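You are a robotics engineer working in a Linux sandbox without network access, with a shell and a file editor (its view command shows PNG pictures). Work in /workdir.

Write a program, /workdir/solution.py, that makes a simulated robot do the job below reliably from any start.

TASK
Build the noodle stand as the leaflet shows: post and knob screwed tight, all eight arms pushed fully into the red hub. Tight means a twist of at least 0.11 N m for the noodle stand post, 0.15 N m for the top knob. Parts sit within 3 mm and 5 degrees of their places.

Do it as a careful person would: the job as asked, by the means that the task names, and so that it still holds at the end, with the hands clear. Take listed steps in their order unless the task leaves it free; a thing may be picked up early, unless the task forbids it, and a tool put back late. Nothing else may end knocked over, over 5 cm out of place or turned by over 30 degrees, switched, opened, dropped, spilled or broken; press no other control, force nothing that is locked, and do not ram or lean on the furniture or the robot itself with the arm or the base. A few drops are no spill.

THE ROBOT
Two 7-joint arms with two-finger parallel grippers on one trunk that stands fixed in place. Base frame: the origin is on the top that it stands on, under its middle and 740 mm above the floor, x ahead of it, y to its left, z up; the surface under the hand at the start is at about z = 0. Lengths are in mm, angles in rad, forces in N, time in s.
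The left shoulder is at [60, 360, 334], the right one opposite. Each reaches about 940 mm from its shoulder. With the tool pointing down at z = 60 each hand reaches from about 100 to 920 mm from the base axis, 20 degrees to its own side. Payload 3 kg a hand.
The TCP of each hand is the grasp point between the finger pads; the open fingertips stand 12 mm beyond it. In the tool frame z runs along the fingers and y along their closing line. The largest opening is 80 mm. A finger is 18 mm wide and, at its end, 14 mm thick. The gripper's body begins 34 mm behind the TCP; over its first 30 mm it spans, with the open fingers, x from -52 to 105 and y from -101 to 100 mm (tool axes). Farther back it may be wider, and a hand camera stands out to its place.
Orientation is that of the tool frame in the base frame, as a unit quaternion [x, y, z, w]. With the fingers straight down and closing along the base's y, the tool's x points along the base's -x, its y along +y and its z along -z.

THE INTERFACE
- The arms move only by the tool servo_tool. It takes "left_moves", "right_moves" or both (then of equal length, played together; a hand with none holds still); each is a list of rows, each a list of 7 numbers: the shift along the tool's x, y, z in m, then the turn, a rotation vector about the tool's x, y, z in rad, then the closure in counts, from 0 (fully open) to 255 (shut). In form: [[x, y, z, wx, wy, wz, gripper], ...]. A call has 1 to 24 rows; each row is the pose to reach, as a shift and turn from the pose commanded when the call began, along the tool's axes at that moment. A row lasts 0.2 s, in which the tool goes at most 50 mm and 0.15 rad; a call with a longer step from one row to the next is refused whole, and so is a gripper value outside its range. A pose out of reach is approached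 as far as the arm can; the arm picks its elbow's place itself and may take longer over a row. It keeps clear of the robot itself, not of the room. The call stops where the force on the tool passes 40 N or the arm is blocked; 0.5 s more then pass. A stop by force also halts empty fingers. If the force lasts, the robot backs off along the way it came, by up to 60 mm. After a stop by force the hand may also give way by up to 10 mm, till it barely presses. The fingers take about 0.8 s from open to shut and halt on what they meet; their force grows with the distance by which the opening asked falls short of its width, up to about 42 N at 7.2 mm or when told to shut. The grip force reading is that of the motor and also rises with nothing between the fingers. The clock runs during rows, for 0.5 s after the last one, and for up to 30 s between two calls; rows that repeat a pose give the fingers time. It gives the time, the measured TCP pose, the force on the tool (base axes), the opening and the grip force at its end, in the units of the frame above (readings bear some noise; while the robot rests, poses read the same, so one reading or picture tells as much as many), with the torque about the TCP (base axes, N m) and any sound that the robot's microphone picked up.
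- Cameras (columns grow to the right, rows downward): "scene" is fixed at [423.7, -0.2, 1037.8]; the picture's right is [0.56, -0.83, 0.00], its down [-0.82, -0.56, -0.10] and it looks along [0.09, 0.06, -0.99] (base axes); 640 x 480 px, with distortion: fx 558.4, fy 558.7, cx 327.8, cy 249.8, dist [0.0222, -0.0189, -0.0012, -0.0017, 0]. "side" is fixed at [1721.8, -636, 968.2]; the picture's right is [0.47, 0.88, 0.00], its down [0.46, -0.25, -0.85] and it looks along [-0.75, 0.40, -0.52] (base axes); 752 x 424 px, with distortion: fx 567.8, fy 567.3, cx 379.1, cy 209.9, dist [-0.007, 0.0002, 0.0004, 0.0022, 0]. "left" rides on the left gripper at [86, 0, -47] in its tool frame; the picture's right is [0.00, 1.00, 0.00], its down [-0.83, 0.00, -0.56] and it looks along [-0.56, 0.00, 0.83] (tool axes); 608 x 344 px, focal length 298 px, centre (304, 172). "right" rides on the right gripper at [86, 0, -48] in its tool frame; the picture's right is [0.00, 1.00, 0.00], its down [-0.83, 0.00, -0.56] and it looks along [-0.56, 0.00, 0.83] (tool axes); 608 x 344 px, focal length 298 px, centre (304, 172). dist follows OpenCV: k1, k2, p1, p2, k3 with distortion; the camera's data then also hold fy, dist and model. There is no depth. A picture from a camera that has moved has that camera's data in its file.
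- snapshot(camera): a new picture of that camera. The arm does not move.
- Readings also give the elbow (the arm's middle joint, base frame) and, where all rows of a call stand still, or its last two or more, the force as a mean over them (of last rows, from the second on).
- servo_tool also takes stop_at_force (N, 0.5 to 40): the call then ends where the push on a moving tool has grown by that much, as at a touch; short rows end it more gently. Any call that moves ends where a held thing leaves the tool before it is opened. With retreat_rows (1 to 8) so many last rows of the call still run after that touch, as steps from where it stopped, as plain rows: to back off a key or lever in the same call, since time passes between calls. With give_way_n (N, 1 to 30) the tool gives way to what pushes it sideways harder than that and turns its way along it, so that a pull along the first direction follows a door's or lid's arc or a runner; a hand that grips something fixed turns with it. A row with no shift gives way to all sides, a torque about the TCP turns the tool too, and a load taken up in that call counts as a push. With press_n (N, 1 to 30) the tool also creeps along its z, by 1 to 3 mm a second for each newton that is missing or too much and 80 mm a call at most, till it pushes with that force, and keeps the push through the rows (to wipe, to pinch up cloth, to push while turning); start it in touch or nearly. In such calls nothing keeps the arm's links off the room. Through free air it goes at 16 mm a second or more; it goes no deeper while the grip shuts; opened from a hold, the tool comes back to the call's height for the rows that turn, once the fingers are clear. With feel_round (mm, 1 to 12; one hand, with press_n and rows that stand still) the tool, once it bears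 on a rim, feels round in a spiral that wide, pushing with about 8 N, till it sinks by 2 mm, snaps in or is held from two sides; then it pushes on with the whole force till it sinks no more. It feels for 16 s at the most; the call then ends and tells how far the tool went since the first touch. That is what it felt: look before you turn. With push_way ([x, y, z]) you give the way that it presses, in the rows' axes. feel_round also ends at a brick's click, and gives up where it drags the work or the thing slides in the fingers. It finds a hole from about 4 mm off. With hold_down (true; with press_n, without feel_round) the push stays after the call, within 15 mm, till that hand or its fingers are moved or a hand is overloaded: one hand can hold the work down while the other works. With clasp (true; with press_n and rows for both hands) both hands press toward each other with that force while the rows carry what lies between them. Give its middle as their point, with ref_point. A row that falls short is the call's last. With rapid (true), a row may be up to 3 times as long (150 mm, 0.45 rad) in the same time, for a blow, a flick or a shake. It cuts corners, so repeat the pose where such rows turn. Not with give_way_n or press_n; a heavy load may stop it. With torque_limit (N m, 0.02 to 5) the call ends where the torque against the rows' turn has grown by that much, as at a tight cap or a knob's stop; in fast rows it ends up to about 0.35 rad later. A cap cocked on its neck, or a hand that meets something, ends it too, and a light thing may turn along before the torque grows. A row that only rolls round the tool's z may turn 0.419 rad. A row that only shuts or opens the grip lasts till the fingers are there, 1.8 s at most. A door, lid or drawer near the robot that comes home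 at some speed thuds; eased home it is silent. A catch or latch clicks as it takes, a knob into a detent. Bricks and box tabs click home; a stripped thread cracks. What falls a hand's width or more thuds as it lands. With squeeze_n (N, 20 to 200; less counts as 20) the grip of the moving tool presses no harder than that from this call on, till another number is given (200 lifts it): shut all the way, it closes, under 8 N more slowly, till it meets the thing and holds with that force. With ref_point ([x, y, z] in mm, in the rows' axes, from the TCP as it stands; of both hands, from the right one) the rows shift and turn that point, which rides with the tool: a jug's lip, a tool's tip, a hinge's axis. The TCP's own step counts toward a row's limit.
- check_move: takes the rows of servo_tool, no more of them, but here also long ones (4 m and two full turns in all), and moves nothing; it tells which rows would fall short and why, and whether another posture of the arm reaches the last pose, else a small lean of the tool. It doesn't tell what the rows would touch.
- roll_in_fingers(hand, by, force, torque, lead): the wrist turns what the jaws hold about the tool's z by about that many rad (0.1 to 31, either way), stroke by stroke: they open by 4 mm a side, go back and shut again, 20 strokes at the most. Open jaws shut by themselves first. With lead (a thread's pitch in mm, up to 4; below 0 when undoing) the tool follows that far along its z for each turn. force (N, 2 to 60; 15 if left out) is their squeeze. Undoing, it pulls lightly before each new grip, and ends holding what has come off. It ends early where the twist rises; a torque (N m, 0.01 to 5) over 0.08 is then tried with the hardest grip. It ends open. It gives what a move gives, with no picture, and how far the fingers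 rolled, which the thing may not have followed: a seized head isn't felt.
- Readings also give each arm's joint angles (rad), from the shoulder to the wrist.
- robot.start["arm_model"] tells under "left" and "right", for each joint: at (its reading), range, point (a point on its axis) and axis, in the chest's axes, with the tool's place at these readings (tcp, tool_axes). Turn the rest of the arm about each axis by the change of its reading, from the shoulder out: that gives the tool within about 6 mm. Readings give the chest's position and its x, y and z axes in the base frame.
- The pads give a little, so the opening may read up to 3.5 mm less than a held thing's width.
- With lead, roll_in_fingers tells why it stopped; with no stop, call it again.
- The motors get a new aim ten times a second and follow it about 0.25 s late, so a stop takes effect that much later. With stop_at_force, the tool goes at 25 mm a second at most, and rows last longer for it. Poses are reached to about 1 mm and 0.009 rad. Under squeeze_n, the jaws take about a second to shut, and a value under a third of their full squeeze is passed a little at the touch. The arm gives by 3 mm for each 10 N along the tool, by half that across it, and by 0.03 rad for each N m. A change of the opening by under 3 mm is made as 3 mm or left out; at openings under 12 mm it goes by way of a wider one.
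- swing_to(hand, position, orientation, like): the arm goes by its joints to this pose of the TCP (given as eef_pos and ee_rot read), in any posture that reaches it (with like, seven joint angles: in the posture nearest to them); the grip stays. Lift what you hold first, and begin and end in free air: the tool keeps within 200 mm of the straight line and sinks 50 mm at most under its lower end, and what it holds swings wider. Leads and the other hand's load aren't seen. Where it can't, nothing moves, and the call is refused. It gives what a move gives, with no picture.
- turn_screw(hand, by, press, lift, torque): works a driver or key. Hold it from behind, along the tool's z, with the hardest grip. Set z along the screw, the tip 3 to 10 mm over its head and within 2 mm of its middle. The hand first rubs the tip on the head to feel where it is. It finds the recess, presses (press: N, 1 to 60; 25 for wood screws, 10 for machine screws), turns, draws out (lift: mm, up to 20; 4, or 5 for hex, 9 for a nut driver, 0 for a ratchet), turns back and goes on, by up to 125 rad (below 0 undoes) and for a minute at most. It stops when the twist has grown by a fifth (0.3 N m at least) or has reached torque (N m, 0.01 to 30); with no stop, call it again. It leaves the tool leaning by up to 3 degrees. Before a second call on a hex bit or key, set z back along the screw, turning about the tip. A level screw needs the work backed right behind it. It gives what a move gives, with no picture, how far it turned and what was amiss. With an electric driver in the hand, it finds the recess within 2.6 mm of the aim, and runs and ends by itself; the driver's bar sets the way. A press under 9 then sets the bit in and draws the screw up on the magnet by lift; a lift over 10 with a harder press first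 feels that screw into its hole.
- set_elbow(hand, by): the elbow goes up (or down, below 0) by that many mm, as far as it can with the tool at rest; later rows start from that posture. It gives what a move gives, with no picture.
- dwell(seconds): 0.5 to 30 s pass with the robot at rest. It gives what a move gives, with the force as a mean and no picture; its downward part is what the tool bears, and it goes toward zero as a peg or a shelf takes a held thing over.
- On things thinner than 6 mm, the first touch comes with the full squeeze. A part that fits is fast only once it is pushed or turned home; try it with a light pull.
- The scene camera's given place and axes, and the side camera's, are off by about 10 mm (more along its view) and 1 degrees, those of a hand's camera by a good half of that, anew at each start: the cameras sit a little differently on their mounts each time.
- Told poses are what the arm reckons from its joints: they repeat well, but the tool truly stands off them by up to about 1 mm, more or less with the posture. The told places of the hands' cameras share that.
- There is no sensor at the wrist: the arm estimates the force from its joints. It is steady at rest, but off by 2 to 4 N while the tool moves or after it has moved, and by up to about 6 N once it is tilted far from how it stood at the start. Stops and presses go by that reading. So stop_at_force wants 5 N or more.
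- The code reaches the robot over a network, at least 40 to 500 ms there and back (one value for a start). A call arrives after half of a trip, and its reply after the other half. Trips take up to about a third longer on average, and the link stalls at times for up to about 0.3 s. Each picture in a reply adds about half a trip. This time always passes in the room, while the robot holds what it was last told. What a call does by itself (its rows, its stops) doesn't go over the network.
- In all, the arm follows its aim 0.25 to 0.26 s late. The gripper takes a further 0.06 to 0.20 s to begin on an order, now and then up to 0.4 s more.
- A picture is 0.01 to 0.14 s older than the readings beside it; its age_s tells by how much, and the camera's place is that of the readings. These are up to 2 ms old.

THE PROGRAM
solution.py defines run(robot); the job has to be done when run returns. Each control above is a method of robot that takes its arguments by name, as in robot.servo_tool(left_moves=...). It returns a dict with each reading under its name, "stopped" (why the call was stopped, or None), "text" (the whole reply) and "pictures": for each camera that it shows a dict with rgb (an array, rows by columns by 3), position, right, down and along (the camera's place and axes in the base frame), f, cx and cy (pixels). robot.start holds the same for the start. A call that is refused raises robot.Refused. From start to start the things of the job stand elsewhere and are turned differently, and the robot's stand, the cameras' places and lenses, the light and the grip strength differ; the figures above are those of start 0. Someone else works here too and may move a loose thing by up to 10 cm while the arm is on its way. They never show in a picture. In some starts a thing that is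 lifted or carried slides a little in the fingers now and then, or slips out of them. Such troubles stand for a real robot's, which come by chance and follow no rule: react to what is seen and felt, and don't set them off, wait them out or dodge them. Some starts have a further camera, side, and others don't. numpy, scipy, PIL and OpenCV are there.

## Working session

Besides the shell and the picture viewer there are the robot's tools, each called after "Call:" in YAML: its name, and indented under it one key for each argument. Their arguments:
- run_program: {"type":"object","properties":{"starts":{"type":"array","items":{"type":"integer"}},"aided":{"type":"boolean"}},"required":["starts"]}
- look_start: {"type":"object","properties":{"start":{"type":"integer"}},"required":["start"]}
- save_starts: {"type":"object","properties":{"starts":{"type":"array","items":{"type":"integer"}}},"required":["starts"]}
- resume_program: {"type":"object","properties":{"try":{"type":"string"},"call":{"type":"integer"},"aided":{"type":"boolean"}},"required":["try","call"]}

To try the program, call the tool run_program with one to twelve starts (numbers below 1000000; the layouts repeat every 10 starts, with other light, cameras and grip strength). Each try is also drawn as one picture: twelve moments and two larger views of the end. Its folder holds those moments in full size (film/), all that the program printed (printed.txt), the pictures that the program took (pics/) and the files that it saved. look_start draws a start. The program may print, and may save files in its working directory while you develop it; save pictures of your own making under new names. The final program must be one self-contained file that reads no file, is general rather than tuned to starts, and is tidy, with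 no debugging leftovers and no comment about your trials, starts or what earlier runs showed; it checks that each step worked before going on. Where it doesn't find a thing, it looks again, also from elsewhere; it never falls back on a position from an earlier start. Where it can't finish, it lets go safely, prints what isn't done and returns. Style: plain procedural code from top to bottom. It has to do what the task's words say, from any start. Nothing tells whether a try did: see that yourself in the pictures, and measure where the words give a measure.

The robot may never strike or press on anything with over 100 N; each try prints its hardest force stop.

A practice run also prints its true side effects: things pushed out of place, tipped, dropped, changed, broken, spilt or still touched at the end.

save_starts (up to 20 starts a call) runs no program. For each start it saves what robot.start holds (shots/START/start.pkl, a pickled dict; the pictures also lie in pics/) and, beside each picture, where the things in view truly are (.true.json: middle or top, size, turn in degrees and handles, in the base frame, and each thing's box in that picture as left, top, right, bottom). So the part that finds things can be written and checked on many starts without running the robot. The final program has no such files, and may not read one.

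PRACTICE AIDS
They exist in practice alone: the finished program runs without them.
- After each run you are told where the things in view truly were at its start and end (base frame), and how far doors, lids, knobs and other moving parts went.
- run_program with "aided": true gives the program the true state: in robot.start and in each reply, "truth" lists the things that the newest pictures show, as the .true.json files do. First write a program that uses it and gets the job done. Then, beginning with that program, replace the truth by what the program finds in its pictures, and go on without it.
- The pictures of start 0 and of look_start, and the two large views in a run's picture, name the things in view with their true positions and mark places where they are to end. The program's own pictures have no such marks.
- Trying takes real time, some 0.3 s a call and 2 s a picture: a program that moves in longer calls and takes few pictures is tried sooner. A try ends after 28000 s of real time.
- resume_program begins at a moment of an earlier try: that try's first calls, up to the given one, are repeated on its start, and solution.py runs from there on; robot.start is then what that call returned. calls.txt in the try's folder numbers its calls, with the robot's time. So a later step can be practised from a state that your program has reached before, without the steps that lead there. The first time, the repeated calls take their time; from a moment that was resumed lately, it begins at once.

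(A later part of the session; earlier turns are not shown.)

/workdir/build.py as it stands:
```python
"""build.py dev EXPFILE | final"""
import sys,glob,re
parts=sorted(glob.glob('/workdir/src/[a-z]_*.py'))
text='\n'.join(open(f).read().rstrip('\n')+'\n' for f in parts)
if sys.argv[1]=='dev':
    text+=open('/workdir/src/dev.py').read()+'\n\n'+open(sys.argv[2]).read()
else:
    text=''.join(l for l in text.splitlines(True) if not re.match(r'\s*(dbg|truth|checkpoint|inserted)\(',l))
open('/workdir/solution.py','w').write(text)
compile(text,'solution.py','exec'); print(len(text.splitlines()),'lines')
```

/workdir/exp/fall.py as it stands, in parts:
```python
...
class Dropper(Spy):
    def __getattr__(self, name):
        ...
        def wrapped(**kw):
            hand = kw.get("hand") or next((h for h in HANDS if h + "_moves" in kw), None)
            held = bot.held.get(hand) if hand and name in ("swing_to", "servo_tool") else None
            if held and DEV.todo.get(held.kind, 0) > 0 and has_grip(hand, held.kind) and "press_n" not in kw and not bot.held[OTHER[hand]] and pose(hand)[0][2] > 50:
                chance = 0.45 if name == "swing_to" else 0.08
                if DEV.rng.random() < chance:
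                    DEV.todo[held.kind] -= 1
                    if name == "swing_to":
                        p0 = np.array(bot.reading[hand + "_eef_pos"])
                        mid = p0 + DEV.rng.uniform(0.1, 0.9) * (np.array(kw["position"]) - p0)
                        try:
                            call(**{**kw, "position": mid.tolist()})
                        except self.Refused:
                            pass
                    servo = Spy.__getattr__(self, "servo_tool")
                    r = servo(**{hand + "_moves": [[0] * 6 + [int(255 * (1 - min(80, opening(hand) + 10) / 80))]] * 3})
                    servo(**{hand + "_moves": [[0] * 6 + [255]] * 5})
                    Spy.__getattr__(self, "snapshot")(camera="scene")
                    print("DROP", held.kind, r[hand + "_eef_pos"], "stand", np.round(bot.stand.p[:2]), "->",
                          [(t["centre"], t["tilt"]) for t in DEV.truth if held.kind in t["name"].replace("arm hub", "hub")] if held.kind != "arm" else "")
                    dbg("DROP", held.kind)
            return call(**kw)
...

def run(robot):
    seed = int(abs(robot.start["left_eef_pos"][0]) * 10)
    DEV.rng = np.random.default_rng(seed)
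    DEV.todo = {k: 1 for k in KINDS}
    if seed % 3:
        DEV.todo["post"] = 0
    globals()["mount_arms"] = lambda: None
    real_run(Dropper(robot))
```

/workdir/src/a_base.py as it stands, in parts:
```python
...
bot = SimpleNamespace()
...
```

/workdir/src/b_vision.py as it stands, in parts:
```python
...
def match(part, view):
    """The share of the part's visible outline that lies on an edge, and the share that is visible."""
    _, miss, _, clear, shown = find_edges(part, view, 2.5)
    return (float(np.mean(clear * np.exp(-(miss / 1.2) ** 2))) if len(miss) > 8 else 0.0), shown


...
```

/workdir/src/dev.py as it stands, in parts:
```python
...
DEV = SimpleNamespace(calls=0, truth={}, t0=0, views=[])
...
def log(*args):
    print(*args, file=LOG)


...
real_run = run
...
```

Call:
run_program:
  starts: [1,4,5,21,30,33,46]
  aided: true

```text
start 1: the program ran to its end; ended at 601 s after 335 calls; force stops 0; side effects: none; picture: runs/072_start1/film.png
truly, at the start (base frame, mm): noodle stand foot middle [466.0, 20.0, 20.0], turned -125.0 degrees; arm hub middle [204.0, 63.0, 22.0], turned -148.0 degrees; drying arm middle [694.0, -102.0, 23.0], turned 48.0 degrees; drying arm middle [666.0, -133.0, 23.0], turned 48.0 degrees; drying arm middle [638.0, -164.0, 23.0], turned 48.0 degrees; drying arm middle [610.0, -195.0, 23.0], turned 48.0 degrees; drying arm middle [328.0, 257.0, 23.0], turned -136.0 degrees; drying arm middle [298.0, 227.0, 23.0], turned -136.0 degrees; drying arm middle [268.0, 198.0, 23.0], turned -136.0 degrees; drying arm middle [238.0, 168.0, 23.0], turned -136.0 degrees; noodle stand post middle [576.0, -247.0, 30.0], turned 48.0 degrees; top knob middle [117.0, 148.0, 28.0], turned -59.0 degrees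; noodle stand leaflet middle [344.0, -260.0, 133.0], turned 134.0 degrees; left noodle board middle [626.0, -183.0, 13.0], turned 138.0 degrees
truly, at the end (base frame, mm): noodle stand foot middle [469.0, 19.0, 20.0], turned 7.0 degrees; arm hub middle [469.0, 19.0, 199.0], turned 55.0 degrees; drying arm middle [693.0, -102.0, 23.0], turned 48.0 degrees; drying arm middle [665.0, -133.0, 23.0], turned 48.0 degrees; drying arm middle [637.0, -165.0, 23.0], turned 48.0 degrees; drying arm middle [609.0, -196.0, 23.0], turned 48.0 degrees; drying arm middle [328.0, 257.0, 23.0], turned -136.0 degrees; drying arm middle [298.0, 227.0, 23.0], turned -136.0 degrees; drying arm middle [268.0, 198.0, 23.0], turned -136.0 degrees; drying arm middle [238.0, 168.0, 23.0], turned -136.0 degrees; noodle stand post middle [469.0, 19.0, 126.0], turned 2.0 degrees; top knob middle [469.0, 19.0, 231.0], turned 23.0 degrees; small yellow t-shirt middle [528.0, -574.0, 38.0], its own corners (two of the hem, then the upper outer ends) [[519.0, -566.0, 27.0], [523.0, -589.0, 5.0], [585.0, -548.0, 5.0], [499.0, -661.0, 7.0]], the middle of its top edge [566.0, -622.0, 5.0], 18% lying open; ironing basket middle [536.0, -577.0, 23.0], turned -135.0 degrees; noodle stand leaflet middle [344.0, -260.0, 133.0], turned 134.0 degrees
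DROP hub [348.1, 40.3, 266.5] stand [468.  20.] -> [([348.0, 39.0, 13.0], 0)]
setback: the left hand does not hold the hub
DROP knob [254.8, 98.5, 275.6] stand [468.  20.] -> [([254.0, 97.0, 28.0], 0)]
setback: the left hand does not hold the knob
the stand is built

start 4: the program ran to its end; ended at 638 s after 372 calls; force stops 0; side effects: none; picture: runs/072_start4/film.png
truly, at the start (base frame, mm): noodle stand foot middle [488.0, -119.0, 20.0], turned -86.0 degrees; arm hub middle [397.0, 48.0, 22.0], turned -140.0 degrees; drying arm middle [618.0, -361.0, 23.0], turned 5.0 degrees; drying arm middle [576.0, -364.0, 23.0], turned 5.0 degrees; drying arm middle [534.0, -367.0, 23.0], turned 5.0 degrees; drying arm middle [492.0, -371.0, 23.0], turned 5.0 degrees; drying arm middle [621.0, 151.0, 23.0], turned 180.0 degrees; drying arm middle [579.0, 151.0, 23.0], turned 180.0 degrees; drying arm middle [537.0, 151.0, 23.0], turned 180.0 degrees; drying arm middle [495.0, 151.0, 23.0], turned 180.0 degrees; noodle stand post middle [432.0, -385.0, 30.0], turned 5.0 degrees; top knob middle [321.0, 201.0, 19.0], turned 171.0 degrees; right noodle board middle [515.0, 155.0, 11.0], turned 90.0 degrees; left noodle board middle [512.0, -373.0, 13.0], turned 95.0 degrees
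truly, at the end (base frame, mm): noodle stand foot middle [492.0, -118.0, 20.0], turned 8.0 degrees; arm hub middle [492.0, -119.0, 199.0], turned 60.0 degrees; drying arm middle [617.0, -361.0, 23.0], turned 5.0 degrees; drying arm middle [575.0, -364.0, 23.0], turned 5.0 degrees; drying arm middle [533.0, -367.0, 23.0], turned 5.0 degrees; drying arm middle [491.0, -371.0, 23.0], turned 5.0 degrees; drying arm middle [621.0, 151.0, 23.0], turned 180.0 degrees; drying arm middle [579.0, 151.0, 23.0], turned 180.0 degrees; drying arm middle [537.0, 151.0, 23.0], turned 180.0 degrees; drying arm middle [495.0, 151.0, 23.0], turned 180.0 degrees; noodle stand post middle [492.0, -118.0, 126.0], turned -45.0 degrees; top knob middle [492.0, -118.0, 231.0], turned 169.0 degrees; left noodle board middle [512.0, -373.0, 13.0], turned 95.0 degrees; small yellow t-shirt middle [167.0, -579.0, 38.0], its own corners (two of the hem, then the upper outer ends) [[167.0, -568.0, 27.0], [153.0, -586.0, 5.0], [226.0, -602.0, 5.0], [85.0, -620.0, 7.0]], the middle of its top edge [160.0, -641.0, 5.0], 18% lying open; ironing basket middle [170.0, -587.0, 23.0], turned -180.0 degrees
setback: the views of the foot do not agree
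setback: the left hand was stopped: stopped in row 1 (left hand): the held thing left the tool; the commanded pose is now the measured one
DROP knob [449.2, -25.3, 385.4] stand [ 491. -118.] -> [([364.0, -26.0, 16.0], 97)]
setback: the right hand does not hold the knob
the stand is built

start 5: the program ran to its end; ended at 697 s after 381 calls; force stops 0; side effects: none; picture: runs/072_start5/film.png
truly, at the start (base frame, mm): noodle stand foot middle [508.0, -111.0, 20.0], turned 106.0 degrees; arm hub middle [346.0, 123.0, 22.0], turned 93.0 degrees; drying arm middle [571.0, -371.0, 23.0], turned 0.0 degrees; drying arm middle [529.0, -371.0, 23.0], turned 0.0 degrees; drying arm middle [487.0, -371.0, 23.0], turned 0.0 degrees; drying arm middle [445.0, -371.0, 23.0], turned 0.0 degrees; drying arm middle [571.0, 151.0, 23.0], turned -180.0 degrees; drying arm middle [529.0, 151.0, 23.0], turned -180.0 degrees; drying arm middle [487.0, 151.0, 23.0], turned -180.0 degrees; drying arm middle [445.0, 151.0, 23.0], turned -180.0 degrees; noodle stand post middle [384.0, -380.0, 30.0], turned 0.0 degrees; top knob middle [389.0, 232.0, 28.0], turned -155.0 degrees; left noodle board middle [465.0, -375.0, 13.0], turned 90.0 degrees; right noodle board middle [465.0, 155.0, 11.0], turned 90.0 degrees
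truly, at the end (base frame, mm): noodle stand foot middle [512.0, -112.0, 20.0], turned -66.0 degrees; arm hub middle [512.0, -112.0, 199.0], turned -22.0 degrees; drying arm middle [571.0, -371.0, 23.0], turned 0.0 degrees; drying arm middle [529.0, -371.0, 23.0], turned 0.0 degrees; drying arm middle [487.0, -371.0, 23.0], turned 0.0 degrees; drying arm middle [445.0, -371.0, 23.0], turned 0.0 degrees; drying arm middle [571.0, 151.0, 23.0], turned -180.0 degrees; drying arm middle [529.0, 151.0, 23.0], turned -180.0 degrees; drying arm middle [487.0, 151.0, 23.0], turned -180.0 degrees; drying arm middle [433.0, 146.0, 21.0], turned 1.0 degrees; noodle stand post middle [512.0, -112.0, 126.0], turned 52.0 degrees; top knob middle [512.0, -112.0, 231.0], turned 16.0 degrees; left noodle board middle [465.0, -375.0, 13.0], turned 90.0 degrees; small yellow t-shirt middle [117.0, -579.0, 38.0], its own corners (two of the hem, then the upper outer ends) [[117.0, -568.0, 27.0], [103.0, -586.0, 5.0], [176.0, -602.0, 5.0], [35.0, -620.0, 7.0]], the middle of its top edge [110.0, -641.0, 5.0], 18% lying open; ironing basket middle [120.0, -587.0, 23.0], turned -180.0 degrees
DROP hub [409.5, 33.4, 267.5] stand [ 511. -112.] -> [([410.0, 33.0, 22.0], 0)]
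setback: the left hand does not hold the hub
DROP knob [477.3, -21.0, 277.3] stand [ 510. -112.] -> [([478.0, -21.0, 19.0], 0)]
setback: the left hand does not hold the knob
setback: the knob is not seen in the left hand
the stand is built

start 21: the program ran to its end; ended at 988 s after 533 calls; force stops 0; side effects: none; picture: runs/072_start21/film.png
truly, at the start (base frame, mm): noodle stand foot middle [466.0, 20.0, 20.0], turned -125.0 degrees; arm hub middle [204.0, 63.0, 22.0], turned -148.0 degrees; drying arm middle [694.0, -102.0, 23.0], turned 48.0 degrees; drying arm middle [666.0, -133.0, 23.0], turned 48.0 degrees; drying arm middle [638.0, -164.0, 23.0], turned 48.0 degrees; drying arm middle [610.0, -196.0, 23.0], turned 48.0 degrees; drying arm middle [328.0, 256.0, 23.0], turned -136.0 degrees; drying arm middle [298.0, 227.0, 23.0], turned -136.0 degrees; drying arm middle [268.0, 198.0, 23.0], turned -136.0 degrees; drying arm middle [238.0, 168.0, 23.0], turned -136.0 degrees; noodle stand post middle [576.0, -247.0, 30.0], turned 48.0 degrees; top knob middle [117.0, 148.0, 28.0], turned -59.0 degrees; left noodle board middle [626.0, -183.0, 13.0], turned 138.0 degrees; noodle stand leaflet middle [343.0, -260.0, 133.0], turned 134.0 degrees
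truly, at the end (base frame, mm): noodle stand foot middle [467.0, 18.0, 20.0], turned -131.0 degrees; arm hub middle [467.0, 18.0, 199.0], turned -45.0 degrees; drying arm middle [693.0, -103.0, 23.0], turned 48.0 degrees; drying arm middle [665.0, -135.0, 23.0], turned -132.0 degrees; drying arm middle [638.0, -165.0, 23.0], turned 48.0 degrees; drying arm middle [609.0, -197.0, 23.0], turned -132.0 degrees; drying arm middle [328.0, 256.0, 23.0], turned -136.0 degrees; drying arm middle [298.0, 227.0, 23.0], turned -136.0 degrees; drying arm middle [268.0, 198.0, 23.0], turned -136.0 degrees; drying arm middle [238.0, 168.0, 23.0], turned -136.0 degrees; noodle stand post middle [467.0, 18.0, 126.0], turned 179.0 degrees; top knob middle [297.0, -74.0, 15.0], turned -47.0 degrees; small yellow t-shirt middle [528.0, -575.0, 38.0], its own corners (two of the hem, then the upper outer ends) [[519.0, -567.0, 27.0], [522.0, -589.0, 5.0], [585.0, -548.0, 5.0], [499.0, -661.0, 7.0]], the middle of its top edge [566.0, -623.0, 5.0], 18% lying open; ironing basket middle [535.0, -578.0, 23.0], turned -135.0 degrees; noodle stand leaflet middle [301.0, -307.0, 133.0], turned 147.0 degrees
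DROP post [472.6, 13.3, 244.8] stand [465.  20.] -> [([587.0, -94.0, 28.0], 92)]
setback: the left hand does not hold the post
setback: no loose post is to be seen
DROP hub [203.8, 64.1, 68.0] stand [468.  19.] -> [([205.0, 66.0, 22.0], 0)]
setback: the left hand does not hold the hub
DROP knob [327.0, 70.3, 274.6] stand [467.  19.] -> [([308.0, -64.0, 19.0], 113)]
setback: the left hand does not hold the knob
setback: the knob is no longer where it was
setback: something lies in the way beside the knob
setback: something lies in the way beside the knob
setback: something lies in the way beside the knob
setback: something lies in the way beside the knob
setback: something lies in the way beside the knob
not done: knob, arms (0 of 8 arms are in)

start 30: the program ran to its end; ended at 518 s after 331 calls; force stops 0; side effects: none; picture: runs/072_start30/film.png
truly, at the start (base frame, mm): noodle stand foot middle [434.0, -7.0, 20.0], turned 112.0 degrees; arm hub middle [242.0, 79.0, 22.0], turned 135.0 degrees; drying arm middle [695.0, -112.0, 23.0], turned 48.0 degrees; drying arm middle [666.0, -143.0, 23.0], turned 48.0 degrees; drying arm middle [638.0, -174.0, 23.0], turned 48.0 degrees; drying arm middle [610.0, -205.0, 23.0], turned 48.0 degrees; drying arm middle [332.0, 263.0, 23.0], turned -135.0 degrees; drying arm middle [302.0, 233.0, 23.0], turned -135.0 degrees; drying arm middle [273.0, 204.0, 23.0], turned -135.0 degrees; drying arm middle [243.0, 174.0, 23.0], turned -135.0 degrees; noodle stand post middle [575.0, -256.0, 30.0], turned 48.0 degrees; top knob middle [166.0, 183.0, 28.0], turned -173.0 degrees; left noodle board middle [626.0, -193.0, 13.0], turned 138.0 degrees; noodle stand leaflet middle [234.0, -226.0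, 133.0], turned 123.0 degrees; right noodle board middle [254.0, 191.0, 11.0], turned 135.0 degrees
truly, at the end (base frame, mm): noodle stand foot middle [435.0, -9.0, 20.0], turned 108.0 degrees; arm hub middle [435.0, -10.0, 199.0], turned -134.0 degrees; drying arm middle [695.0, -112.0, 23.0], turned 48.0 degrees; drying arm middle [666.0, -143.0, 23.0], turned 48.0 degrees; drying arm middle [638.0, -174.0, 23.0], turned 48.0 degrees; drying arm middle [610.0, -205.0, 23.0], turned 48.0 degrees; drying arm middle [332.0, 263.0, 23.0], turned -135.0 degrees; drying arm middle [302.0, 233.0, 23.0], turned -135.0 degrees; drying arm middle [273.0, 204.0, 23.0], turned -135.0 degrees; drying arm middle [243.0, 174.0, 23.0], turned -135.0 degrees; noodle stand post middle [435.0, -9.0, 126.0], turned -138.0 degrees; top knob middle [142.0, 168.0, 24.0], turned 151.0 degrees; small yellow t-shirt middle [528.0, -574.0, 38.0], its own corners (two of the hem, then the upper outer ends) [[519.0, -566.0, 27.0], [523.0, -589.0, 5.0], [585.0, -548.0, 5.0], [499.0, -661.0, 7.0]], the middle of its top edge [566.0, -622.0, 5.0], 18% lying open; ironing basket middle [536.0, -577.0, 23.0], turned -135.0 degrees
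DROP hub [241.4, 80.2, 68.8] stand [434.  -8.] -> [([239.0, 82.0, 22.0], 0)]
setback: the left hand does not hold the hub
DROP knob [165.1, 183.0, 68.5] stand [435.  -8.] -> [([142.0, 168.0, 24.0], 75)]
setback: the left hand does not hold the knob
setback: the left hand does not reach [155. 176. 141.]
setback: the left hand does not reach [154. 177. 141.]
setback: the left hand does not reach [156. 176.  75.]
setback: the left hand does not reach [164. 178. 320.]
setback: the left hand does not reach [155. 176. 150.]
setback: the left hand does not reach [155. 176. 150.]
not done: knob, arms (0 of 8 arms are in)

start 33: the program ran to its end; ended at 686 s after 462 calls; force stops 0; side effects: none; picture: runs/072_start33/film.png
truly, at the start (base frame, mm): noodle stand foot middle [475.0, -120.0, 20.0], turned 82.0 degrees; arm hub middle [427.0, 85.0, 22.0], turned 90.0 degrees; drying arm middle [609.0, -372.0, 23.0], turned 2.0 degrees; drying arm middle [567.0, -374.0, 23.0], turned 2.0 degrees; drying arm middle [525.0, -375.0, 23.0], turned 2.0 degrees; drying arm middle [483.0, -376.0, 23.0], turned 2.0 degrees; drying arm middle [621.0, 151.0, 23.0], turned 180.0 degrees; drying arm middle [579.0, 151.0, 23.0], turned 180.0 degrees; drying arm middle [537.0, 151.0, 23.0], turned 180.0 degrees; drying arm middle [495.0, 151.0, 23.0], turned 180.0 degrees; noodle stand post middle [422.0, -387.0, 30.0], turned 2.0 degrees; top knob middle [409.0, 176.0, 28.0], turned 72.0 degrees; right noodle board middle [515.0, 155.0, 11.0], turned 90.0 degrees; left noodle board middle [503.0, -380.0, 13.0], turned 92.0 degrees; noodle stand leaflet middle [186.0, -11.0, 133.0], turned 84.0 degrees
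truly, at the end (base frame, mm): noodle stand foot middle [477.0, -121.0, 20.0], turned -171.0 degrees; arm hub middle [477.0, -121.0, 199.0], turned -66.0 degrees; drying arm middle [608.0, -372.0, 23.0], turned 2.0 degrees; drying arm middle [566.0, -374.0, 23.0], turned 2.0 degrees; drying arm middle [524.0, -375.0, 23.0], turned 2.0 degrees; drying arm middle [482.0, -376.0, 23.0], turned 2.0 degrees; drying arm middle [621.0, 151.0, 23.0], turned 180.0 degrees; drying arm middle [579.0, 151.0, 23.0], turned 180.0 degrees; drying arm middle [537.0, 151.0, 23.0], turned 180.0 degrees; drying arm middle [495.0, 151.0, 23.0], turned 180.0 degrees; noodle stand post middle [477.0, -121.0, 126.0], turned -33.0 degrees; top knob middle [477.0, -121.0, 231.0], turned -153.0 degrees; left noodle board middle [503.0, -380.0, 13.0], turned 92.0 degrees; small yellow t-shirt middle [167.0, -579.0, 38.0], its own corners (two of the hem, then the upper outer ends) [[167.0, -568.0, 27.0], [153.0, -586.0, 5.0], [226.0, -602.0, 5.0], [85.0, -620.0, 7.0]], the middle of its top edge [160.0, -641.0, 5.0], 18% lying open; ironing basket middle [170.0, -587.0, 23.0], turned -180.0 degrees
setback: the hub is no longer where it was
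DROP hub [452.6, 31.1, 267.3] stand [ 477. -121.] -> [([453.0, 30.0, 22.0], 0)]
setback: the left hand does not hold the hub
DROP knob [455.9, -33.2, 276.8] stand [ 477. -120.] -> [([393.0, 171.0, 24.0], 76)]
setback: the left hand does not hold the knob
the stand is built

start 46: the program ran to its end; ended at 579 s after 330 calls; force stops 1, the hardest at 40 N; side effects: none; picture: runs/072_start46/film.png
truly, at the start (base frame, mm): noodle stand foot middle [501.0, -105.0, 20.0], turned -107.0 degrees; arm hub middle [437.0, 129.0, 22.0], turned -88.0 degrees; drying arm middle [620.0, -393.0, 23.0], turned -4.0 degrees; drying arm middle [578.0, -390.0, 23.0], turned -4.0 degrees; drying arm middle [536.0, -387.0, 23.0], turned -4.0 degrees; drying arm middle [494.0, -384.0, 23.0], turned -4.0 degrees; drying arm middle [621.0, 151.0, 23.0], turned 180.0 degrees; drying arm middle [579.0, 151.0, 23.0], turned 180.0 degrees; drying arm middle [537.0, 151.0, 23.0], turned 180.0 degrees; drying arm middle [495.0, 151.0, 23.0], turned 180.0 degrees; noodle stand post middle [433.0, -389.0, 30.0], turned -4.0 degrees; top knob middle [449.0, 223.0, 28.0], turned 4.0 degrees; right noodle board middle [515.0, 155.0, 11.0], turned 90.0 degrees; left noodle board middle [514.0, -389.0, 13.0], turned 86.0 degrees; noodle stand leaflet middle [210.0, -11.0, 133.0], turned 87.0 degrees
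truly, at the end (base frame, mm): noodle stand foot middle [502.0, -105.0, 20.0], turned 169.0 degrees; arm hub middle [502.0, -104.0, 199.0], turned -81.0 degrees; drying arm middle [619.0, -393.0, 23.0], turned -4.0 degrees; drying arm middle [577.0, -390.0, 23.0], turned -4.0 degrees; drying arm middle [535.0, -387.0, 23.0], turned -4.0 degrees; drying arm middle [493.0, -384.0, 23.0], turned -4.0 degrees; drying arm middle [621.0, 151.0, 23.0], turned 180.0 degrees; drying arm middle [579.0, 151.0, 23.0], turned 180.0 degrees; drying arm middle [537.0, 151.0, 23.0], turned 180.0 degrees; drying arm middle [495.0, 151.0, 23.0], turned 180.0 degrees; noodle stand post middle [502.0, -105.0, 126.0], turned 141.0 degrees; top knob middle [502.0, -105.0, 231.0], turned -42.0 degrees; left noodle board middle [513.0, -389.0, 13.0], turned 86.0 degrees; small yellow t-shirt middle [167.0, -580.0, 38.0], its own corners (two of the hem, then the upper outer ends) [[166.0, -568.0, 27.0], [153.0, -586.0, 5.0], [226.0, -602.0, 5.0], [85.0, -620.0, 7.0]], the middle of its top edge [160.0, -641.0, 5.0], 18% lying open; ironing basket middle [170.0, -587.0, 23.0], turned 180.0 degrees
DROP post [500.8, -105.1, 229.8] stand [ 501. -105.] -> [([501.0, -105.0, 130.0], 0)]
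setback: the left hand was stopped: stopped in row 1 (left hand): the force on the tool passed its limit at 40 N (the readings are from after the stop); the commanded pose is now the measured one
DROP knob [487.2, -15.0, 274.5] stand [ 503. -106.] -> [([363.0, 337.0, 15.0], 75)]
setback: the left hand does not hold the knob
the stand is built
```

```bash
cd /workdir && grep -B4 -A1 "left the tool" runs/072_start4/log.txt | cut -c1-170 | head -8; grep -E "calibrate|survey" runs/072_start4/log.txt | cut -c1-170
python3 - <<'E'
t=open('exp/fall.py').read()
a=t.index('def run(robot):')
t=t[:a]+'''def run(robot):
    seed = int(abs(robot.start["left_eef_pos"][0]) * 10)
    DEV.rng = np.random.default_rng(seed)
    DEV.todo = {}
    real = mount_arm
    def one():
        if len(bot.arms) not in DEV.done and len(bot.arms) % 2 == seed % 2:
            DEV.done.add(len(bot.arms))
            DEV.todo["arm"] = 1
        return real()
    DEV.done = set()
    globals()["mount_arm"] = one
    real_run(Dropper(robot))
'''
t=t.replace('0.45 if name == "swing_to" else 0.08','0.3 if name == "swing_to" else 0.17')
t=t.replace('''if held.kind != "arm" else "")''','''if held.kind != "arm" else [(t["centre"], t["tilt"], t["yaw"]) for t in DEV.truth if "drying" in t["name"] and t["centre"][2] < 100 and (t["tilt"] != 90 or t["centre"][2] != 23)])''')
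open('exp/fallarm.py','w').write(t)
E
python3 build.py dev exp/fallarm.py
```

```text
   193 313.5 l9 [321.7, 201.1, 32.4] F[0.6, -0.7, 1.4] T[0.02, 0.04, 0.13] w54.0 q0.014,-0.042,0.087,0.03 {'stop_at_force': 7} | the left forearm leant on something, up t
   194 314.4 l1 [321.7, 201.1, 32.6] F[0.8, -0.8, 1.5] T[0.03, 0.05, 0.16] w54.0 q0.014,-0.042,0.087,0.03  | 
   195 315.7 l1 [322.2, 200.8, 35.0] F[1.1, 0.4, 7.3] T[0.0, 0.06, 0.13] w20.1 q0.009,-0.044,0.094,0.033  | 
@196 EDGE left j4 0.08 q3 0.05 in rise wrapped
   196 317.0 l1 [320.7, 201.3, 68.7] F[0.7, 0.5, 1.1] T[-0.15, -0.02, 0.08] w0.0 q0.047,-0.007,0.225,0.005  | stopped in row 1 (left hand): the held thing left the tool; 
@196 SETBACK mount_knob the left hand was stopped: stopped in row 1 (left hand): the held thing left the tool; the commanded pose is now the measured one
@197 EDGE left j4 0.08 q3 0.05 in persist clear_hands grip wrapped
@17 calibrate left [-6.61 -1.95 11.69] [-0.27  0.26 -0.55] <foot [487.5, -117.8, -1.6] z[-0.0, 0.0, 1.0] s0.00>
@17 SETBACK survey the views of the foot do not agree
@36 calibrate left [-6.18 -1.03 11.48] [-0.16  0.19 -0.47] <foot [549.9, -97.9, -1.1] z[-0.0, 0.0, 1.0] s0.81>
@51 calibrate right [ 1.7  -7.97 -4.94] [0.15 0.68 1.06] <foot [549.9, -100.4, -0.6] z[-0.0, -0.0, 1.0] s0.73>
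@54 survey 2.091 <foot [549.9, -97.9, 0.0] z[0.0, 0.0, 1.0] s0.00> {'left': array([0.  , 0.  , 1.07]), 'right': array([0.06, 2.54, 0.61])} [ 7.51 31.93  0.  ] [ 487.78 -1
1756 lines
```

Call:
run_program:
  starts: [0,2,3,5,8,11]
  aided: true

```text
start 0: the program ran to its end; ended at 1578 s after 1127 calls; force stops 0; side effects: none; picture: runs/073_start0/film.png
truly, at the start (base frame, mm): noodle stand foot middle [434.0, -7.0, 20.0], turned 112.0 degrees; arm hub middle [242.0, 79.0, 22.0], turned 135.0 degrees; drying arm middle [695.0, -112.0, 23.0], turned 48.0 degrees; drying arm middle [666.0, -143.0, 23.0], turned 48.0 degrees; drying arm middle [638.0, -174.0, 23.0], turned 48.0 degrees; drying arm middle [610.0, -205.0, 23.0], turned 48.0 degrees; drying arm middle [332.0, 263.0, 23.0], turned -135.0 degrees; drying arm middle [302.0, 233.0, 23.0], turned -135.0 degrees; drying arm middle [273.0, 204.0, 23.0], turned -135.0 degrees; drying arm middle [243.0, 174.0, 23.0], turned -135.0 degrees; noodle stand post middle [575.0, -256.0, 30.0], turned 48.0 degrees; top knob middle [166.0, 183.0, 28.0], turned -173.0 degrees; left noodle board middle [626.0, -193.0, 13.0], turned 138.0 degrees; right noodle board middle [254.0, 191.0, 11.0], turned 135.0 degrees; small yellow t-shirt middle [528.0, -574.0, 38.0], its own corners (two of the hem, then the upper outer ends) [[519.0, -566.0, 27.0], [523.0, -589.0, 5.0], [585.0, -548.0, 5.0], [499.0, -661.0, 7.0]], the middle of its top edge [566.0, -622.0, 5.0], 18% lying open
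truly, at the end (base frame, mm): noodle stand foot middle [433.0, -7.0, 20.0], turned 123.0 degrees; arm hub middle [433.0, -7.0, 199.0], turned -117.0 degrees; drying arm middle [349.0, 37.0, 196.0], turned -129.0 degrees; drying arm middle [666.0, -144.0, 23.0], turned 48.0 degrees; drying arm middle [663.0, -170.0, 15.0], turned 48.0 degrees; drying arm middle [404.0, 84.0, 196.0], turned -173.0 degrees; drying arm middle [524.0, 22.0, 196.0], turned -61.0 degrees; drying arm middle [461.0, -98.0, 196.0], turned -152.0 degrees; drying arm middle [389.0, -92.0, 196.0], turned -16.0 degrees; drying arm middle [342.0, -36.0, 196.0], turned 118.0 degrees; noodle stand post middle [433.0, -7.0, 126.0], turned -123.0 degrees; top knob middle [433.0, -7.0, 231.0], turned -76.0 degrees; small yellow t-shirt middle [528.0, -574.0, 38.0], its own corners (two of the hem, then the upper outer ends) [[519.0, -566.0, 27.0], [523.0, -589.0, 5.0], [585.0, -548.0, 5.0], [499.0, -661.0, 7.0]], the middle of its top edge [566.0, -622.0, 5.0], 18% lying open; ironing basket middle [536.0, -577.0, 23.0], turned -135.0 degrees
DROP arm [291.9, 184.8, 68.9] stand [435.  -5.] -> []
setback: the left hand does not hold the arm
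DROP arm [683.7, -217.7, 254.3] stand [434.  -6.] -> [([666.0, -167.0, 15.0], 90, -131.0)]
setback: the right hand does not hold the arm
setback: something lies in the way beside the arm
DROP arm [292.6, 185.4, 70.0] stand [435.  -5.] -> [([660.0, -173.0, 15.0], 90, 49.0), ([279.0, 211.0, 19.0], 86, 35.0)]
setback: the left hand does not hold the arm
setback: something lies in the way beside the arm
setback: something lies in the way beside the arm
setback: something lies in the way beside the arm
setback: something lies in the way beside the arm
setback: something lies in the way beside the arm
setback: something lies in the way beside the arm
setback: something lies in the way beside the arm
setback: something lies in the way beside the arm
setback: something lies in the way beside the arm
not done: arms (6 of 8 arms are in)

start 2: the program ran to its end; ended at 1423 s after 977 calls; force stops 0; side effects: none; picture: runs/073_start2/film.png
truly, at the start (base frame, mm): noodle stand foot middle [572.0, -129.0, 20.0], turned 12.0 degrees; arm hub middle [404.0, 126.0, 22.0], turned 178.0 degrees; drying arm middle [627.0, -393.0, 23.0], turned -1.0 degrees; drying arm middle [585.0, -392.0, 23.0], turned -1.0 degrees; drying arm middle [543.0, -391.0, 23.0], turned -1.0 degrees; drying arm middle [501.0, -390.0, 23.0], turned -1.0 degrees; drying arm middle [619.0, 148.0, 23.0], turned -180.0 degrees; drying arm middle [577.0, 148.0, 23.0], turned -180.0 degrees; drying arm middle [535.0, 148.0, 23.0], turned -180.0 degrees; drying arm middle [493.0, 148.0, 23.0], turned -180.0 degrees; noodle stand post middle [440.0, -398.0, 30.0], turned -1.0 degrees; top knob middle [418.0, 270.0, 28.0], turned -94.0 degrees; right noodle board middle [513.0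, 152.0, 11.0], turned 90.0 degrees; left noodle board middle [521.0, -395.0, 13.0], turned 89.0 degrees; noodle stand leaflet middle [218.0, -46.0, 133.0], turned 94.0 degrees
truly, at the end (base frame, mm): noodle stand foot middle [570.0, -127.0, 20.0], turned -37.0 degrees; arm hub middle [571.0, -127.0, 199.0], turned -134.0 degrees; drying arm middle [476.0, -128.0, 196.0], turned -100.0 degrees; drying arm middle [505.0, -196.0, 196.0], turned -44.0 degrees; drying arm middle [571.0, -31.0, 196.0], turned 169.0 degrees; drying arm middle [639.0, -193.0, 196.0], turned 35.0 degrees; drying arm middle [573.0, -222.0, 196.0], turned 12.0 degrees; drying arm middle [666.0, -125.0, 196.0], turned 102.0 degrees; drying arm middle [680.0, 8.0, 6.0], turned 142.0 degrees; drying arm middle [572.0, 118.0, 15.0], turned -85.0 degrees; noodle stand post middle [570.0, -127.0, 126.0], turned 178.0 degrees; top knob middle [570.0, -127.0, 231.0], turned 74.0 degrees; left noodle board middle [521.0, -395.0, 13.0], turned 89.0 degrees; small yellow t-shirt middle [167.0, -580.0, 38.0], its own corners (two of the hem, then the upper outer ends) [[166.0, -568.0, 27.0], [153.0, -586.0, 5.0], [226.0, -602.0, 5.0], [85.0, -620.0, 7.0]], the middle of its top edge [160.0, -641.0, 5.0], 18% lying open; ironing basket middle [170.0, -587.0, 23.0], turned 180.0 degrees
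DROP arm [583.9, -427.9, 68.3] stand [ 578. -129.] -> []
setback: the right hand does not hold the arm
setback: the arm is no longer where it was
DROP arm [702.2, 37.7, 199.8] stand [ 571. -127.] -> [([680.0, 8.0, 6.0], 90, 142.0)]
setback: the left hand does not hold the arm
DROP arm [491.6, 184.9, 69.1] stand [ 571. -124.] -> [([680.0, 8.0, 6.0], 90, 142.0)]
setback: the left hand does not hold the arm
setback: the arm lies too near the stand
DROP arm [488.7, 188.9, 253.6] stand [ 571. -126.] -> [([680.0, 8.0, 6.0], 90, 142.0), ([572.0, 118.0, 15.0], 90, -85.0)]
setback: the left hand does not hold the arm
setback: the arm lies too near the stand
setback: the arm lies too near the stand
setback: the arm lies too near the stand
setback: the arm lies too near the stand
setback: the arm lies too near the stand
not done: arms (6 of 8 arms are in)

start 3: the program ran to its end; ended at 1454 s after 1020 calls; force stops 0; side effects: none; picture: runs/073_start3/film.png
truly, at the start (base frame, mm): noodle stand foot middle [475.0, -120.0, 20.0], turned 82.0 degrees; arm hub middle [427.0, 85.0, 22.0], turned 90.0 degrees; drying arm middle [609.0, -372.0, 23.0], turned 2.0 degrees; drying arm middle [567.0, -374.0, 23.0], turned 2.0 degrees; drying arm middle [525.0, -375.0, 23.0], turned 2.0 degrees; drying arm middle [483.0, -376.0, 23.0], turned 2.0 degrees; drying arm middle [621.0, 151.0, 23.0], turned 180.0 degrees; drying arm middle [579.0, 151.0, 23.0], turned 180.0 degrees; drying arm middle [537.0, 151.0, 23.0], turned 180.0 degrees; drying arm middle [495.0, 151.0, 23.0], turned 180.0 degrees; noodle stand post middle [422.0, -387.0, 30.0], turned 2.0 degrees; top knob middle [409.0, 176.0, 28.0], turned 72.0 degrees; right noodle board middle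 [515.0, 155.0, 11.0], turned 90.0 degrees; left noodle board middle [503.0, -380.0, 13.0], turned 92.0 degrees; noodle stand leaflet middle [186.0, -11.0, 133.0], turned 84.0 degrees
truly, at the end (base frame, mm): noodle stand foot middle [475.0, -122.0, 20.0], turned -77.0 degrees; arm hub middle [475.0, -122.0, 199.0], turned 26.0 degrees; drying arm middle [608.0, -379.0, 15.0], turned -26.0 degrees; drying arm middle [565.0, -153.0, 196.0], turned 60.0 degrees; drying arm middle [443.0, -212.0, 196.0], turned -30.0 degrees; drying arm middle [389.0, -163.0, 196.0], turned -75.0 degrees; drying arm middle [433.0, -36.0, 196.0], turned -143.0 degrees; drying arm middle [623.0, -34.0, 6.0], turned 121.0 degrees; drying arm middle [506.0, -32.0, 196.0], turned 172.0 degrees; drying arm middle [384.0, -91.0, 196.0], turned -98.0 degrees; noodle stand post middle [475.0, -122.0, 126.0], turned 62.0 degrees; top knob middle [475.0, -122.0, 231.0], turned 117.0 degrees; left noodle board middle [503.0, -380.0, 13.0], turned 92.0 degrees; small yellow t-shirt middle [167.0, -579.0, 38.0], its own corners (two of the hem, then the upper outer ends) [[167.0, -568.0, 27.0], [153.0, -586.0, 5.0], [226.0, -602.0, 5.0], [85.0, -620.0, 7.0]], the middle of its top edge [160.0, -641.0, 5.0], 18% lying open; ironing basket middle [170.0, -587.0, 23.0], turned -180.0 degrees
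setback: the knob is no longer where it was
DROP arm [483.0, -413.4, 69.0] stand [ 476. -119.] -> []
setback: the right hand does not hold the arm
DROP arm [611.9, -414.9, 253.3] stand [ 475. -119.] -> [([608.0, -379.0, 15.0], 90, -26.0)]
setback: the right hand does not hold the arm
DROP arm [663.4, -7.1, 253.8] stand [ 475. -120.] -> [([608.0, -379.0, 15.0], 90, -26.0), ([620.0, -33.0, 6.0], 90, 121.0)]
setback: the left hand does not hold the arm
setback: something lies in the way beside the arm
setback: something lies in the way beside the arm
setback: the arm lies too near the stand
setback: something lies in the way beside the arm
setback: the arm lies too near the stand
setback: something lies in the way beside the arm
setback: the arm lies too near the stand
not done: arms (6 of 8 arms are in)

start 5: the program ran to its end; ended at 1385 s after 841 calls; force stops 0; side effects: nt arm6 on the floor; picture: runs/073_start5/film.png
truly, at the start (base frame, mm): noodle stand foot middle [508.0, -111.0, 20.0], turned 106.0 degrees; arm hub middle [346.0, 123.0, 22.0], turned 93.0 degrees; drying arm middle [571.0, -371.0, 23.0], turned 0.0 degrees; drying arm middle [529.0, -371.0, 23.0], turned 0.0 degrees; drying arm middle [487.0, -371.0, 23.0], turned 0.0 degrees; drying arm middle [445.0, -371.0, 23.0], turned 0.0 degrees; drying arm middle [571.0, 151.0, 23.0], turned -180.0 degrees; drying arm middle [529.0, 151.0, 23.0], turned -180.0 degrees; drying arm middle [487.0, 151.0, 23.0], turned -180.0 degrees; drying arm middle [445.0, 151.0, 23.0], turned -180.0 degrees; noodle stand post middle [384.0, -380.0, 30.0], turned 0.0 degrees; top knob middle [389.0, 232.0, 28.0], turned -155.0 degrees; left noodle board middle [465.0, -375.0,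 13.0], turned 90.0 degrees; right noodle board middle [465.0, 155.0, 11.0], turned 90.0 degrees
truly, at the end (base frame, mm): noodle stand foot middle [509.0, -110.0, 20.0], turned 10.0 degrees; arm hub middle [509.0, -110.0, 199.0], turned 89.0 degrees; drying arm middle [443.0, -41.0, 196.0], turned -147.0 degrees; drying arm middle [529.0, -371.0, 23.0], turned 1.0 degrees; drying arm middle [506.0, -401.0, 15.0], turned -176.0 degrees; drying arm middle [578.0, -44.0, 196.0], turned 123.0 degrees; drying arm middle [575.0, -178.0, 196.0], turned 55.0 degrees; drying arm middle [440.0, -176.0, 196.0], turned -35.0 degrees; drying arm middle [872.0, 18.0, -734.0], turned 113.0 degrees; drying arm middle [461.0, 172.0, 15.0], turned -180.0 degrees; noodle stand post middle [509.0, -110.0, 126.0], turned 126.0 degrees; top knob middle [509.0, -110.0, 231.0], turned -39.0 degrees; left noodle board middle [466.0, -375.0, 13.0], turned 90.0 degrees; small yellow t-shirt middle [117.0, -579.0, 38.0], its own corners (two of the hem, then the upper outer ends) [[117.0, -568.0, 27.0], [103.0, -586.0, 5.0], [176.0, -602.0, 5.0], [35.0, -620.0, 7.0]], the middle of its top edge [110.0, -641.0, 5.0], 18% lying open; ironing basket middle [120.0, -587.0, 23.0], turned -180.0 degrees
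DROP arm [484.9, -438.7, 70.8] stand [ 507. -111.] -> [([510.0, -401.0, 15.0], 90, -175.0)]
setback: the right hand does not hold the arm
setback: something lies in the way beside the arm
DROP arm [689.0, 11.6, 254.0] stand [ 508. -109.] -> [([509.0, -401.0, 15.0], 90, -175.0), ([872.0, 18.0, -734.0], 90, 113.0)]
setback: the left hand does not hold the arm
DROP arm [440.3, 209.1, 70.1] stand [ 509. -110.] -> [([509.0, -401.0, 15.0], 90, -175.0), ([872.0, 18.0, -734.0], 90, 113.0), ([461.0, 172.0, 15.0], 90, -180.0)]
setback: the left hand does not hold the arm
setback: something lies in the way beside the arm
setback: something lies in the way beside the arm
setback: something lies in the way beside the arm
setback: something lies in the way beside the arm
setback: something lies in the way beside the arm
setback: something lies in the way beside the arm
not done: arms (4 of 8 arms are in)

start 8: the program ran to its end; ended at 1577 s after 1130 calls; force stops 0; side effects: nt arm3 on the floor; picture: runs/073_start8/film.png
truly, at the start (base frame, mm): noodle stand foot middle [572.0, -128.0, 20.0], turned 1.0 degrees; arm hub middle [430.0, -10.0, 22.0], turned -52.0 degrees; drying arm middle [625.0, -430.0, 23.0], turned -2.0 degrees; drying arm middle [583.0, -428.0, 23.0], turned -2.0 degrees; drying arm middle [541.0, -427.0, 23.0], turned -2.0 degrees; drying arm middle [499.0, -425.0, 23.0], turned -2.0 degrees; drying arm middle [621.0, 101.0, 23.0], turned 180.0 degrees; drying arm middle [579.0, 101.0, 23.0], turned 180.0 degrees; drying arm middle [537.0, 101.0, 23.0], turned 180.0 degrees; drying arm middle [495.0, 101.0, 23.0], turned 180.0 degrees; noodle stand post middle [438.0, -432.0, 30.0], turned -2.0 degrees; top knob middle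 [674.0, 152.0, 19.0], turned -26.0 degrees; right noodle board middle [515.0, 105.0, 11.0], turned 90.0 degrees; left noodle board middle [519.0, -430.0, 13.0], turned 88.0 degrees
truly, at the end (base frame, mm): noodle stand foot middle [570.0, -128.0, 20.0], turned -44.0 degrees; arm hub middle [570.0, -129.0, 199.0], turned 2.0 degrees; drying arm middle [474.0, -132.0, 196.0], turned -99.0 degrees; drying arm middle [639.0, -194.0, 196.0], turned 36.0 degrees; drying arm middle [566.0, -33.0, 196.0], turned 171.0 degrees; drying arm middle [1052.0, -295.0, -734.0], turned 69.0 degrees; drying arm middle [639.0, -40.0, 18.0], turned -178.0 degrees; drying arm middle [573.0, -224.0, 196.0], turned 13.0 degrees; drying arm middle [665.0, -125.0, 196.0], turned 103.0 degrees; drying arm middle [634.0, -59.0, 196.0], turned 148.0 degrees; noodle stand post middle [570.0, -128.0, 126.0], turned -179.0 degrees; top knob middle [570.0, -128.0, 231.0], turned 143.0 degrees; left noodle board middle [518.0, -430.0, 13.0], turned 88.0 degrees; small yellow t-shirt middle [167.0, -629.0, 38.0], its own corners (two of the hem, then the upper outer ends) [[167.0, -618.0, 27.0], [153.0, -636.0, 5.0], [226.0, -652.0, 5.0], [85.0, -670.0, 7.0]], the middle of its top edge [160.0, -691.0, 5.0], 18% lying open; ironing basket middle [170.0, -637.0, 23.0], turned -180.0 degrees
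DROP arm [581.0, -462.5, 69.9] stand [ 571. -135.] -> []
setback: the right hand does not hold the arm
DROP arm [733.9, -273.6, 255.8] stand [ 572. -129.] -> [([1052.0, -295.0, -734.0], 90, 69.0)]
setback: the right hand does not hold the arm
DROP arm [656.5, 0.4, 200.1] stand [ 571. -128.] -> [([1052.0, -295.0, -734.0], 90, 69.0), ([633.0, -38.0, 19.0], 99, -177.0)]
setback: the arm did not stay in its hole
setback: the arm lies too near the stand
setback: no loose arm is to be seen
setback: the arm lies too near the stand
setback: the arm lies too near the stand
setback: the arm lies too near the stand
setback: the arm lies too near the stand
setback: the arm lies too near the stand
not done: arms (6 of 8 arms are in)

start 11: the program ran to its end; ended at 1350 s after 974 calls; force stops 0; side effects: nt arm5 on the floor; picture: runs/073_start11/film.png
truly, at the start (base frame, mm): noodle stand foot middle [466.0, 20.0, 20.0], turned -125.0 degrees; arm hub middle [204.0, 63.0, 22.0], turned -148.0 degrees; drying arm middle [694.0, -102.0, 23.0], turned 48.0 degrees; drying arm middle [666.0, -133.0, 23.0], turned 48.0 degrees; drying arm middle [638.0, -164.0, 23.0], turned 48.0 degrees; drying arm middle [610.0, -195.0, 23.0], turned 48.0 degrees; drying arm middle [328.0, 257.0, 23.0], turned -136.0 degrees; drying arm middle [298.0, 227.0, 23.0], turned -136.0 degrees; drying arm middle [268.0, 198.0, 23.0], turned -136.0 degrees; drying arm middle [238.0, 168.0, 23.0], turned -136.0 degrees; noodle stand post middle [576.0, -247.0, 30.0], turned 48.0 degrees; top knob middle [117.0, 148.0, 28.0], turned -59.0 degrees; noodle stand leaflet middle [344.0, -260.0, 133.0], turned 134.0 degrees; left noodle board middle [626.0, -183.0, 13.0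], turned 138.0 degrees
truly, at the end (base frame, mm): noodle stand foot middle [466.0, 21.0, 20.0], turned -82.0 degrees; arm hub middle [465.0, 21.0, 199.0], turned 5.0 degrees; drying arm middle [370.0, 13.0, 196.0], turned -96.0 degrees; drying arm middle [666.0, -131.0, 23.0], turned 49.0 degrees; drying arm middle [672.0, -176.0, 18.0], turned -118.0 degrees; drying arm middle [404.0, -52.0, 196.0], turned -51.0 degrees; drying arm middle [457.0, 115.0, 196.0], turned 16.0 degrees; drying arm middle [448.0, 513.0, -734.0], turned 110.0 degrees; drying arm middle [473.0, -74.0, 196.0], turned -164.0 degrees; drying arm middle [560.0, 28.0, 196.0], turned -75.0 degrees; noodle stand post middle [466.0, 21.0, 126.0], turned -87.0 degrees; top knob middle [466.0, 21.0, 231.0], turned 101.0 degrees; small yellow t-shirt middle [528.0, -574.0, 38.0], its own corners (two of the hem, then the upper outer ends) [[519.0, -566.0, 27.0], [523.0, -589.0, 5.0], [585.0, -548.0, 5.0], [499.0, -661.0, 7.0]], the middle of its top edge [566.0, -622.0, 5.0], 18% lying open; ironing basket middle [536.0, -577.0, 23.0], turned -135.0 degrees; noodle stand leaflet middle [344.0, -260.0, 133.0], turned 134.0 degrees
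DROP arm [450.1, 99.5, 388.5] stand [466.  19.] -> [([451.0, 505.0, -734.0], 90, 110.0)]
setback: the left hand does not hold the arm
DROP arm [688.8, -213.7, 68.8] stand [465.  20.] -> [([676.0, -172.0, 20.0], 94, 57.0), ([448.0, 513.0, -734.0], 90, 110.0)]
setback: the right hand does not hold the arm
setback: something lies in the way beside the arm
setback: something lies in the way beside the arm
setback: something lies in the way beside the arm
setback: something lies in the way beside the arm
setback: something lies in the way beside the arm
setback: something lies in the way beside the arm
setback: something lies in the way beside the arm
setback: something lies in the way beside the arm
not done: arms (5 of 8 arms are in)
```

```bash
cd /workdir && cat > t32.py <<'E'
import glob,re,numpy as np,collections
n=collections.Counter(); seen=set()
for f in sorted(glob.glob('runs/0[2-7]*/log.txt')):
    run=f.split('/')[1]
    if run[:3] in ('066','068','069','070'): continue
    last={}
    txt=open(f).read()
    for l in txt.splitlines():
        m=re.match(r'@(\d+) held <(\w+) \[(.*?)\].*?-> <\w+ \[(.*?)\] z\[(.*?)\] s([\d.]+)> TRUE \[(.*?)\] t(\d+)',l)
        if re.match(r'@\d+ take 45',l): last={}; k=re.search(r'<(\w+)',l)[1]; n[k]+=1
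        if 'offered' in l: last={}
        if m:
            tr=np.array(m[7].split(),float); k=m[2]
            prev=last.get(k, np.array(m[3].split(','),float))
            d=tr-prev
            if np.hypot(d[0],d[2])>3.2: print(run,m[1],k,'first' if k not in last else 'later',np.round(d,1),'tilt',m[8])
            last[k]=tr
print(n)
E
python3 t32.py | tail -60
```

```text
067_start118 53 post first [-17.6   1.3  -0.3] tilt 90
067_start118 71 post first [ -0.2   0.1 -20.4] tilt 1
067_start119 53 post first [-19.6  -1.8   0.6] tilt 90
067_start119 71 post first [ -0.8  -0.4 -19.6] tilt 1
067_start121 54 post first [-18.8  -0.4  -0.9] tilt 90
067_start121 72 post first [ -0.6  -0.4 -19.3] tilt 0
067_start124 54 post first [-21.6  -0.1  -0.3] tilt 90
067_start124 72 post first [ -0.9   0.8 -19.7] tilt 1
071_start0 54 post first [-18.6  -1.5   0.6] tilt 90
071_start0 72 post first [  0.    0.2 -18.9] tilt 1
071_start1 53 post first [-17.4   0.4  -0.6] tilt 90
071_start1 71 post first [  0.9  -0.2 -20.7] tilt 0
071_start2 54 post first [-17.3  -0.1   0.1] tilt 90
071_start2 57 post later [ 0.7  0.4 -3.3] tilt 0
071_start2 72 post first [  0.2  -0.5 -20.9] tilt 1
071_start3 52 post first [-19.2  -0.9  -0.2] tilt 90
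071_start3 70 post first [  0.1  -0.3 -19.7] tilt 0
071_start4 53 post first [-19.2  -0.9  -1.1] tilt 90
071_start4 70 post first [  0.3   0.1 -19.6] tilt 1
071_start5 54 post first [-19.9   0.8   0.8] tilt 90
071_start5 72 post first [  0.3  -0.6 -20.8] tilt 0
071_start6 54 post first [-21.3  -0.9   0.3] tilt 90
071_start6 72 post first [  0.5  -0.3 -18.3] tilt 0
071_start6 344 knob later [-3.  -0.3  4.4] tilt 3
071_start7 54 post first [-20.1  -1.7   0.4] tilt 90
071_start7 71 post first [ -0.6  -0.3 -20. ] tilt 0
071_start8 53 post first [-17.8   1.3  -1.3] tilt 90
071_start8 88 post first [-17.9   1.4  -1.7] tilt 90
071_start8 105 post first [  0.9  -0.4 -19.7] tilt 0
071_start9 54 post first [-18.4   0.8  -0.5] tilt 90
071_start9 72 post first [  0.8  -0.7 -20.1] tilt 1
072_start1 53 post first [-16.5   0.3  -1.3] tilt 90
072_start1 71 post first [  0.6   0.  -20.2] tilt 1
072_start21 54 post first [-19.    0.5  -0.3] tilt 90
072_start21 209 post first [-22.    1.1  -0.3] tilt 92
072_start21 228 post first [  0.    0.2 -18.5] tilt 1
072_start30 54 post first [-20.    0.   -0.9] tilt 90
072_start30 72 post first [ -0.2   0.  -18.3] tilt 0
072_start33 54 post first [-18.3   1.   -0.1] tilt 90
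072_start33 71 post first [ -0.5   0.1 -19.6] tilt 0
072_start4 81 post first [-17.5  -0.8  -0.8] tilt 90
072_start4 99 post first [  0.8  -0.1 -19.5] tilt 0
072_start46 53 post first [-16.6   1.7   0.6] tilt 90
072_start46 70 post first [  0.2   0.3 -19.4] tilt 0
072_start5 54 post first [-19.6   1.5   1. ] tilt 90
072_start5 72 post first [  0.   -0.9 -20.3] tilt 0
073_start0 54 post first [-17.9  -0.8   0.5] tilt 90
073_start0 72 post first [ -0.3   0.6 -19.6] tilt 0
073_start11 53 post first [-19.2   0.2   0.1] tilt 90
073_start11 70 post first [ -0.8   0.  -19.3] tilt 0
073_start2 54 post first [-17.4  -0.   -0.4] tilt 90
073_start2 71 post first [  0.7  -0.9 -21.2] tilt 0
073_start3 52 post first [-19.4  -1.1  -1.1] tilt 90
073_start3 70 post first [ -0.5  -0.1 -19.8] tilt 0
073_start5 54 post first [-19.    1.    0.4] tilt 90
073_start5 72 post first [  0.5   0.  -20.4] tilt 0
073_start8 53 post first [-16.9   1.2  -2.5] tilt 90
073_start8 70 post first [  0.1  -0.2 -19.6] tilt 1
073_start8 775 arm first [ 2.1  1.7 -3.7] tilt 90
Counter({'arm': 539, 'knob': 110, 'hub': 104, 'post': 88})
```

```bash
cd /workdir && sed -i "s/            if np.hypot/            if k=='post' and k not in last: d=d*0\n            if np.hypot/" t32.py && python3 t32.py | awk 'NR<=70' | cut -c1-70 | column -c 160
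```

```text
bash: column: command not found
```

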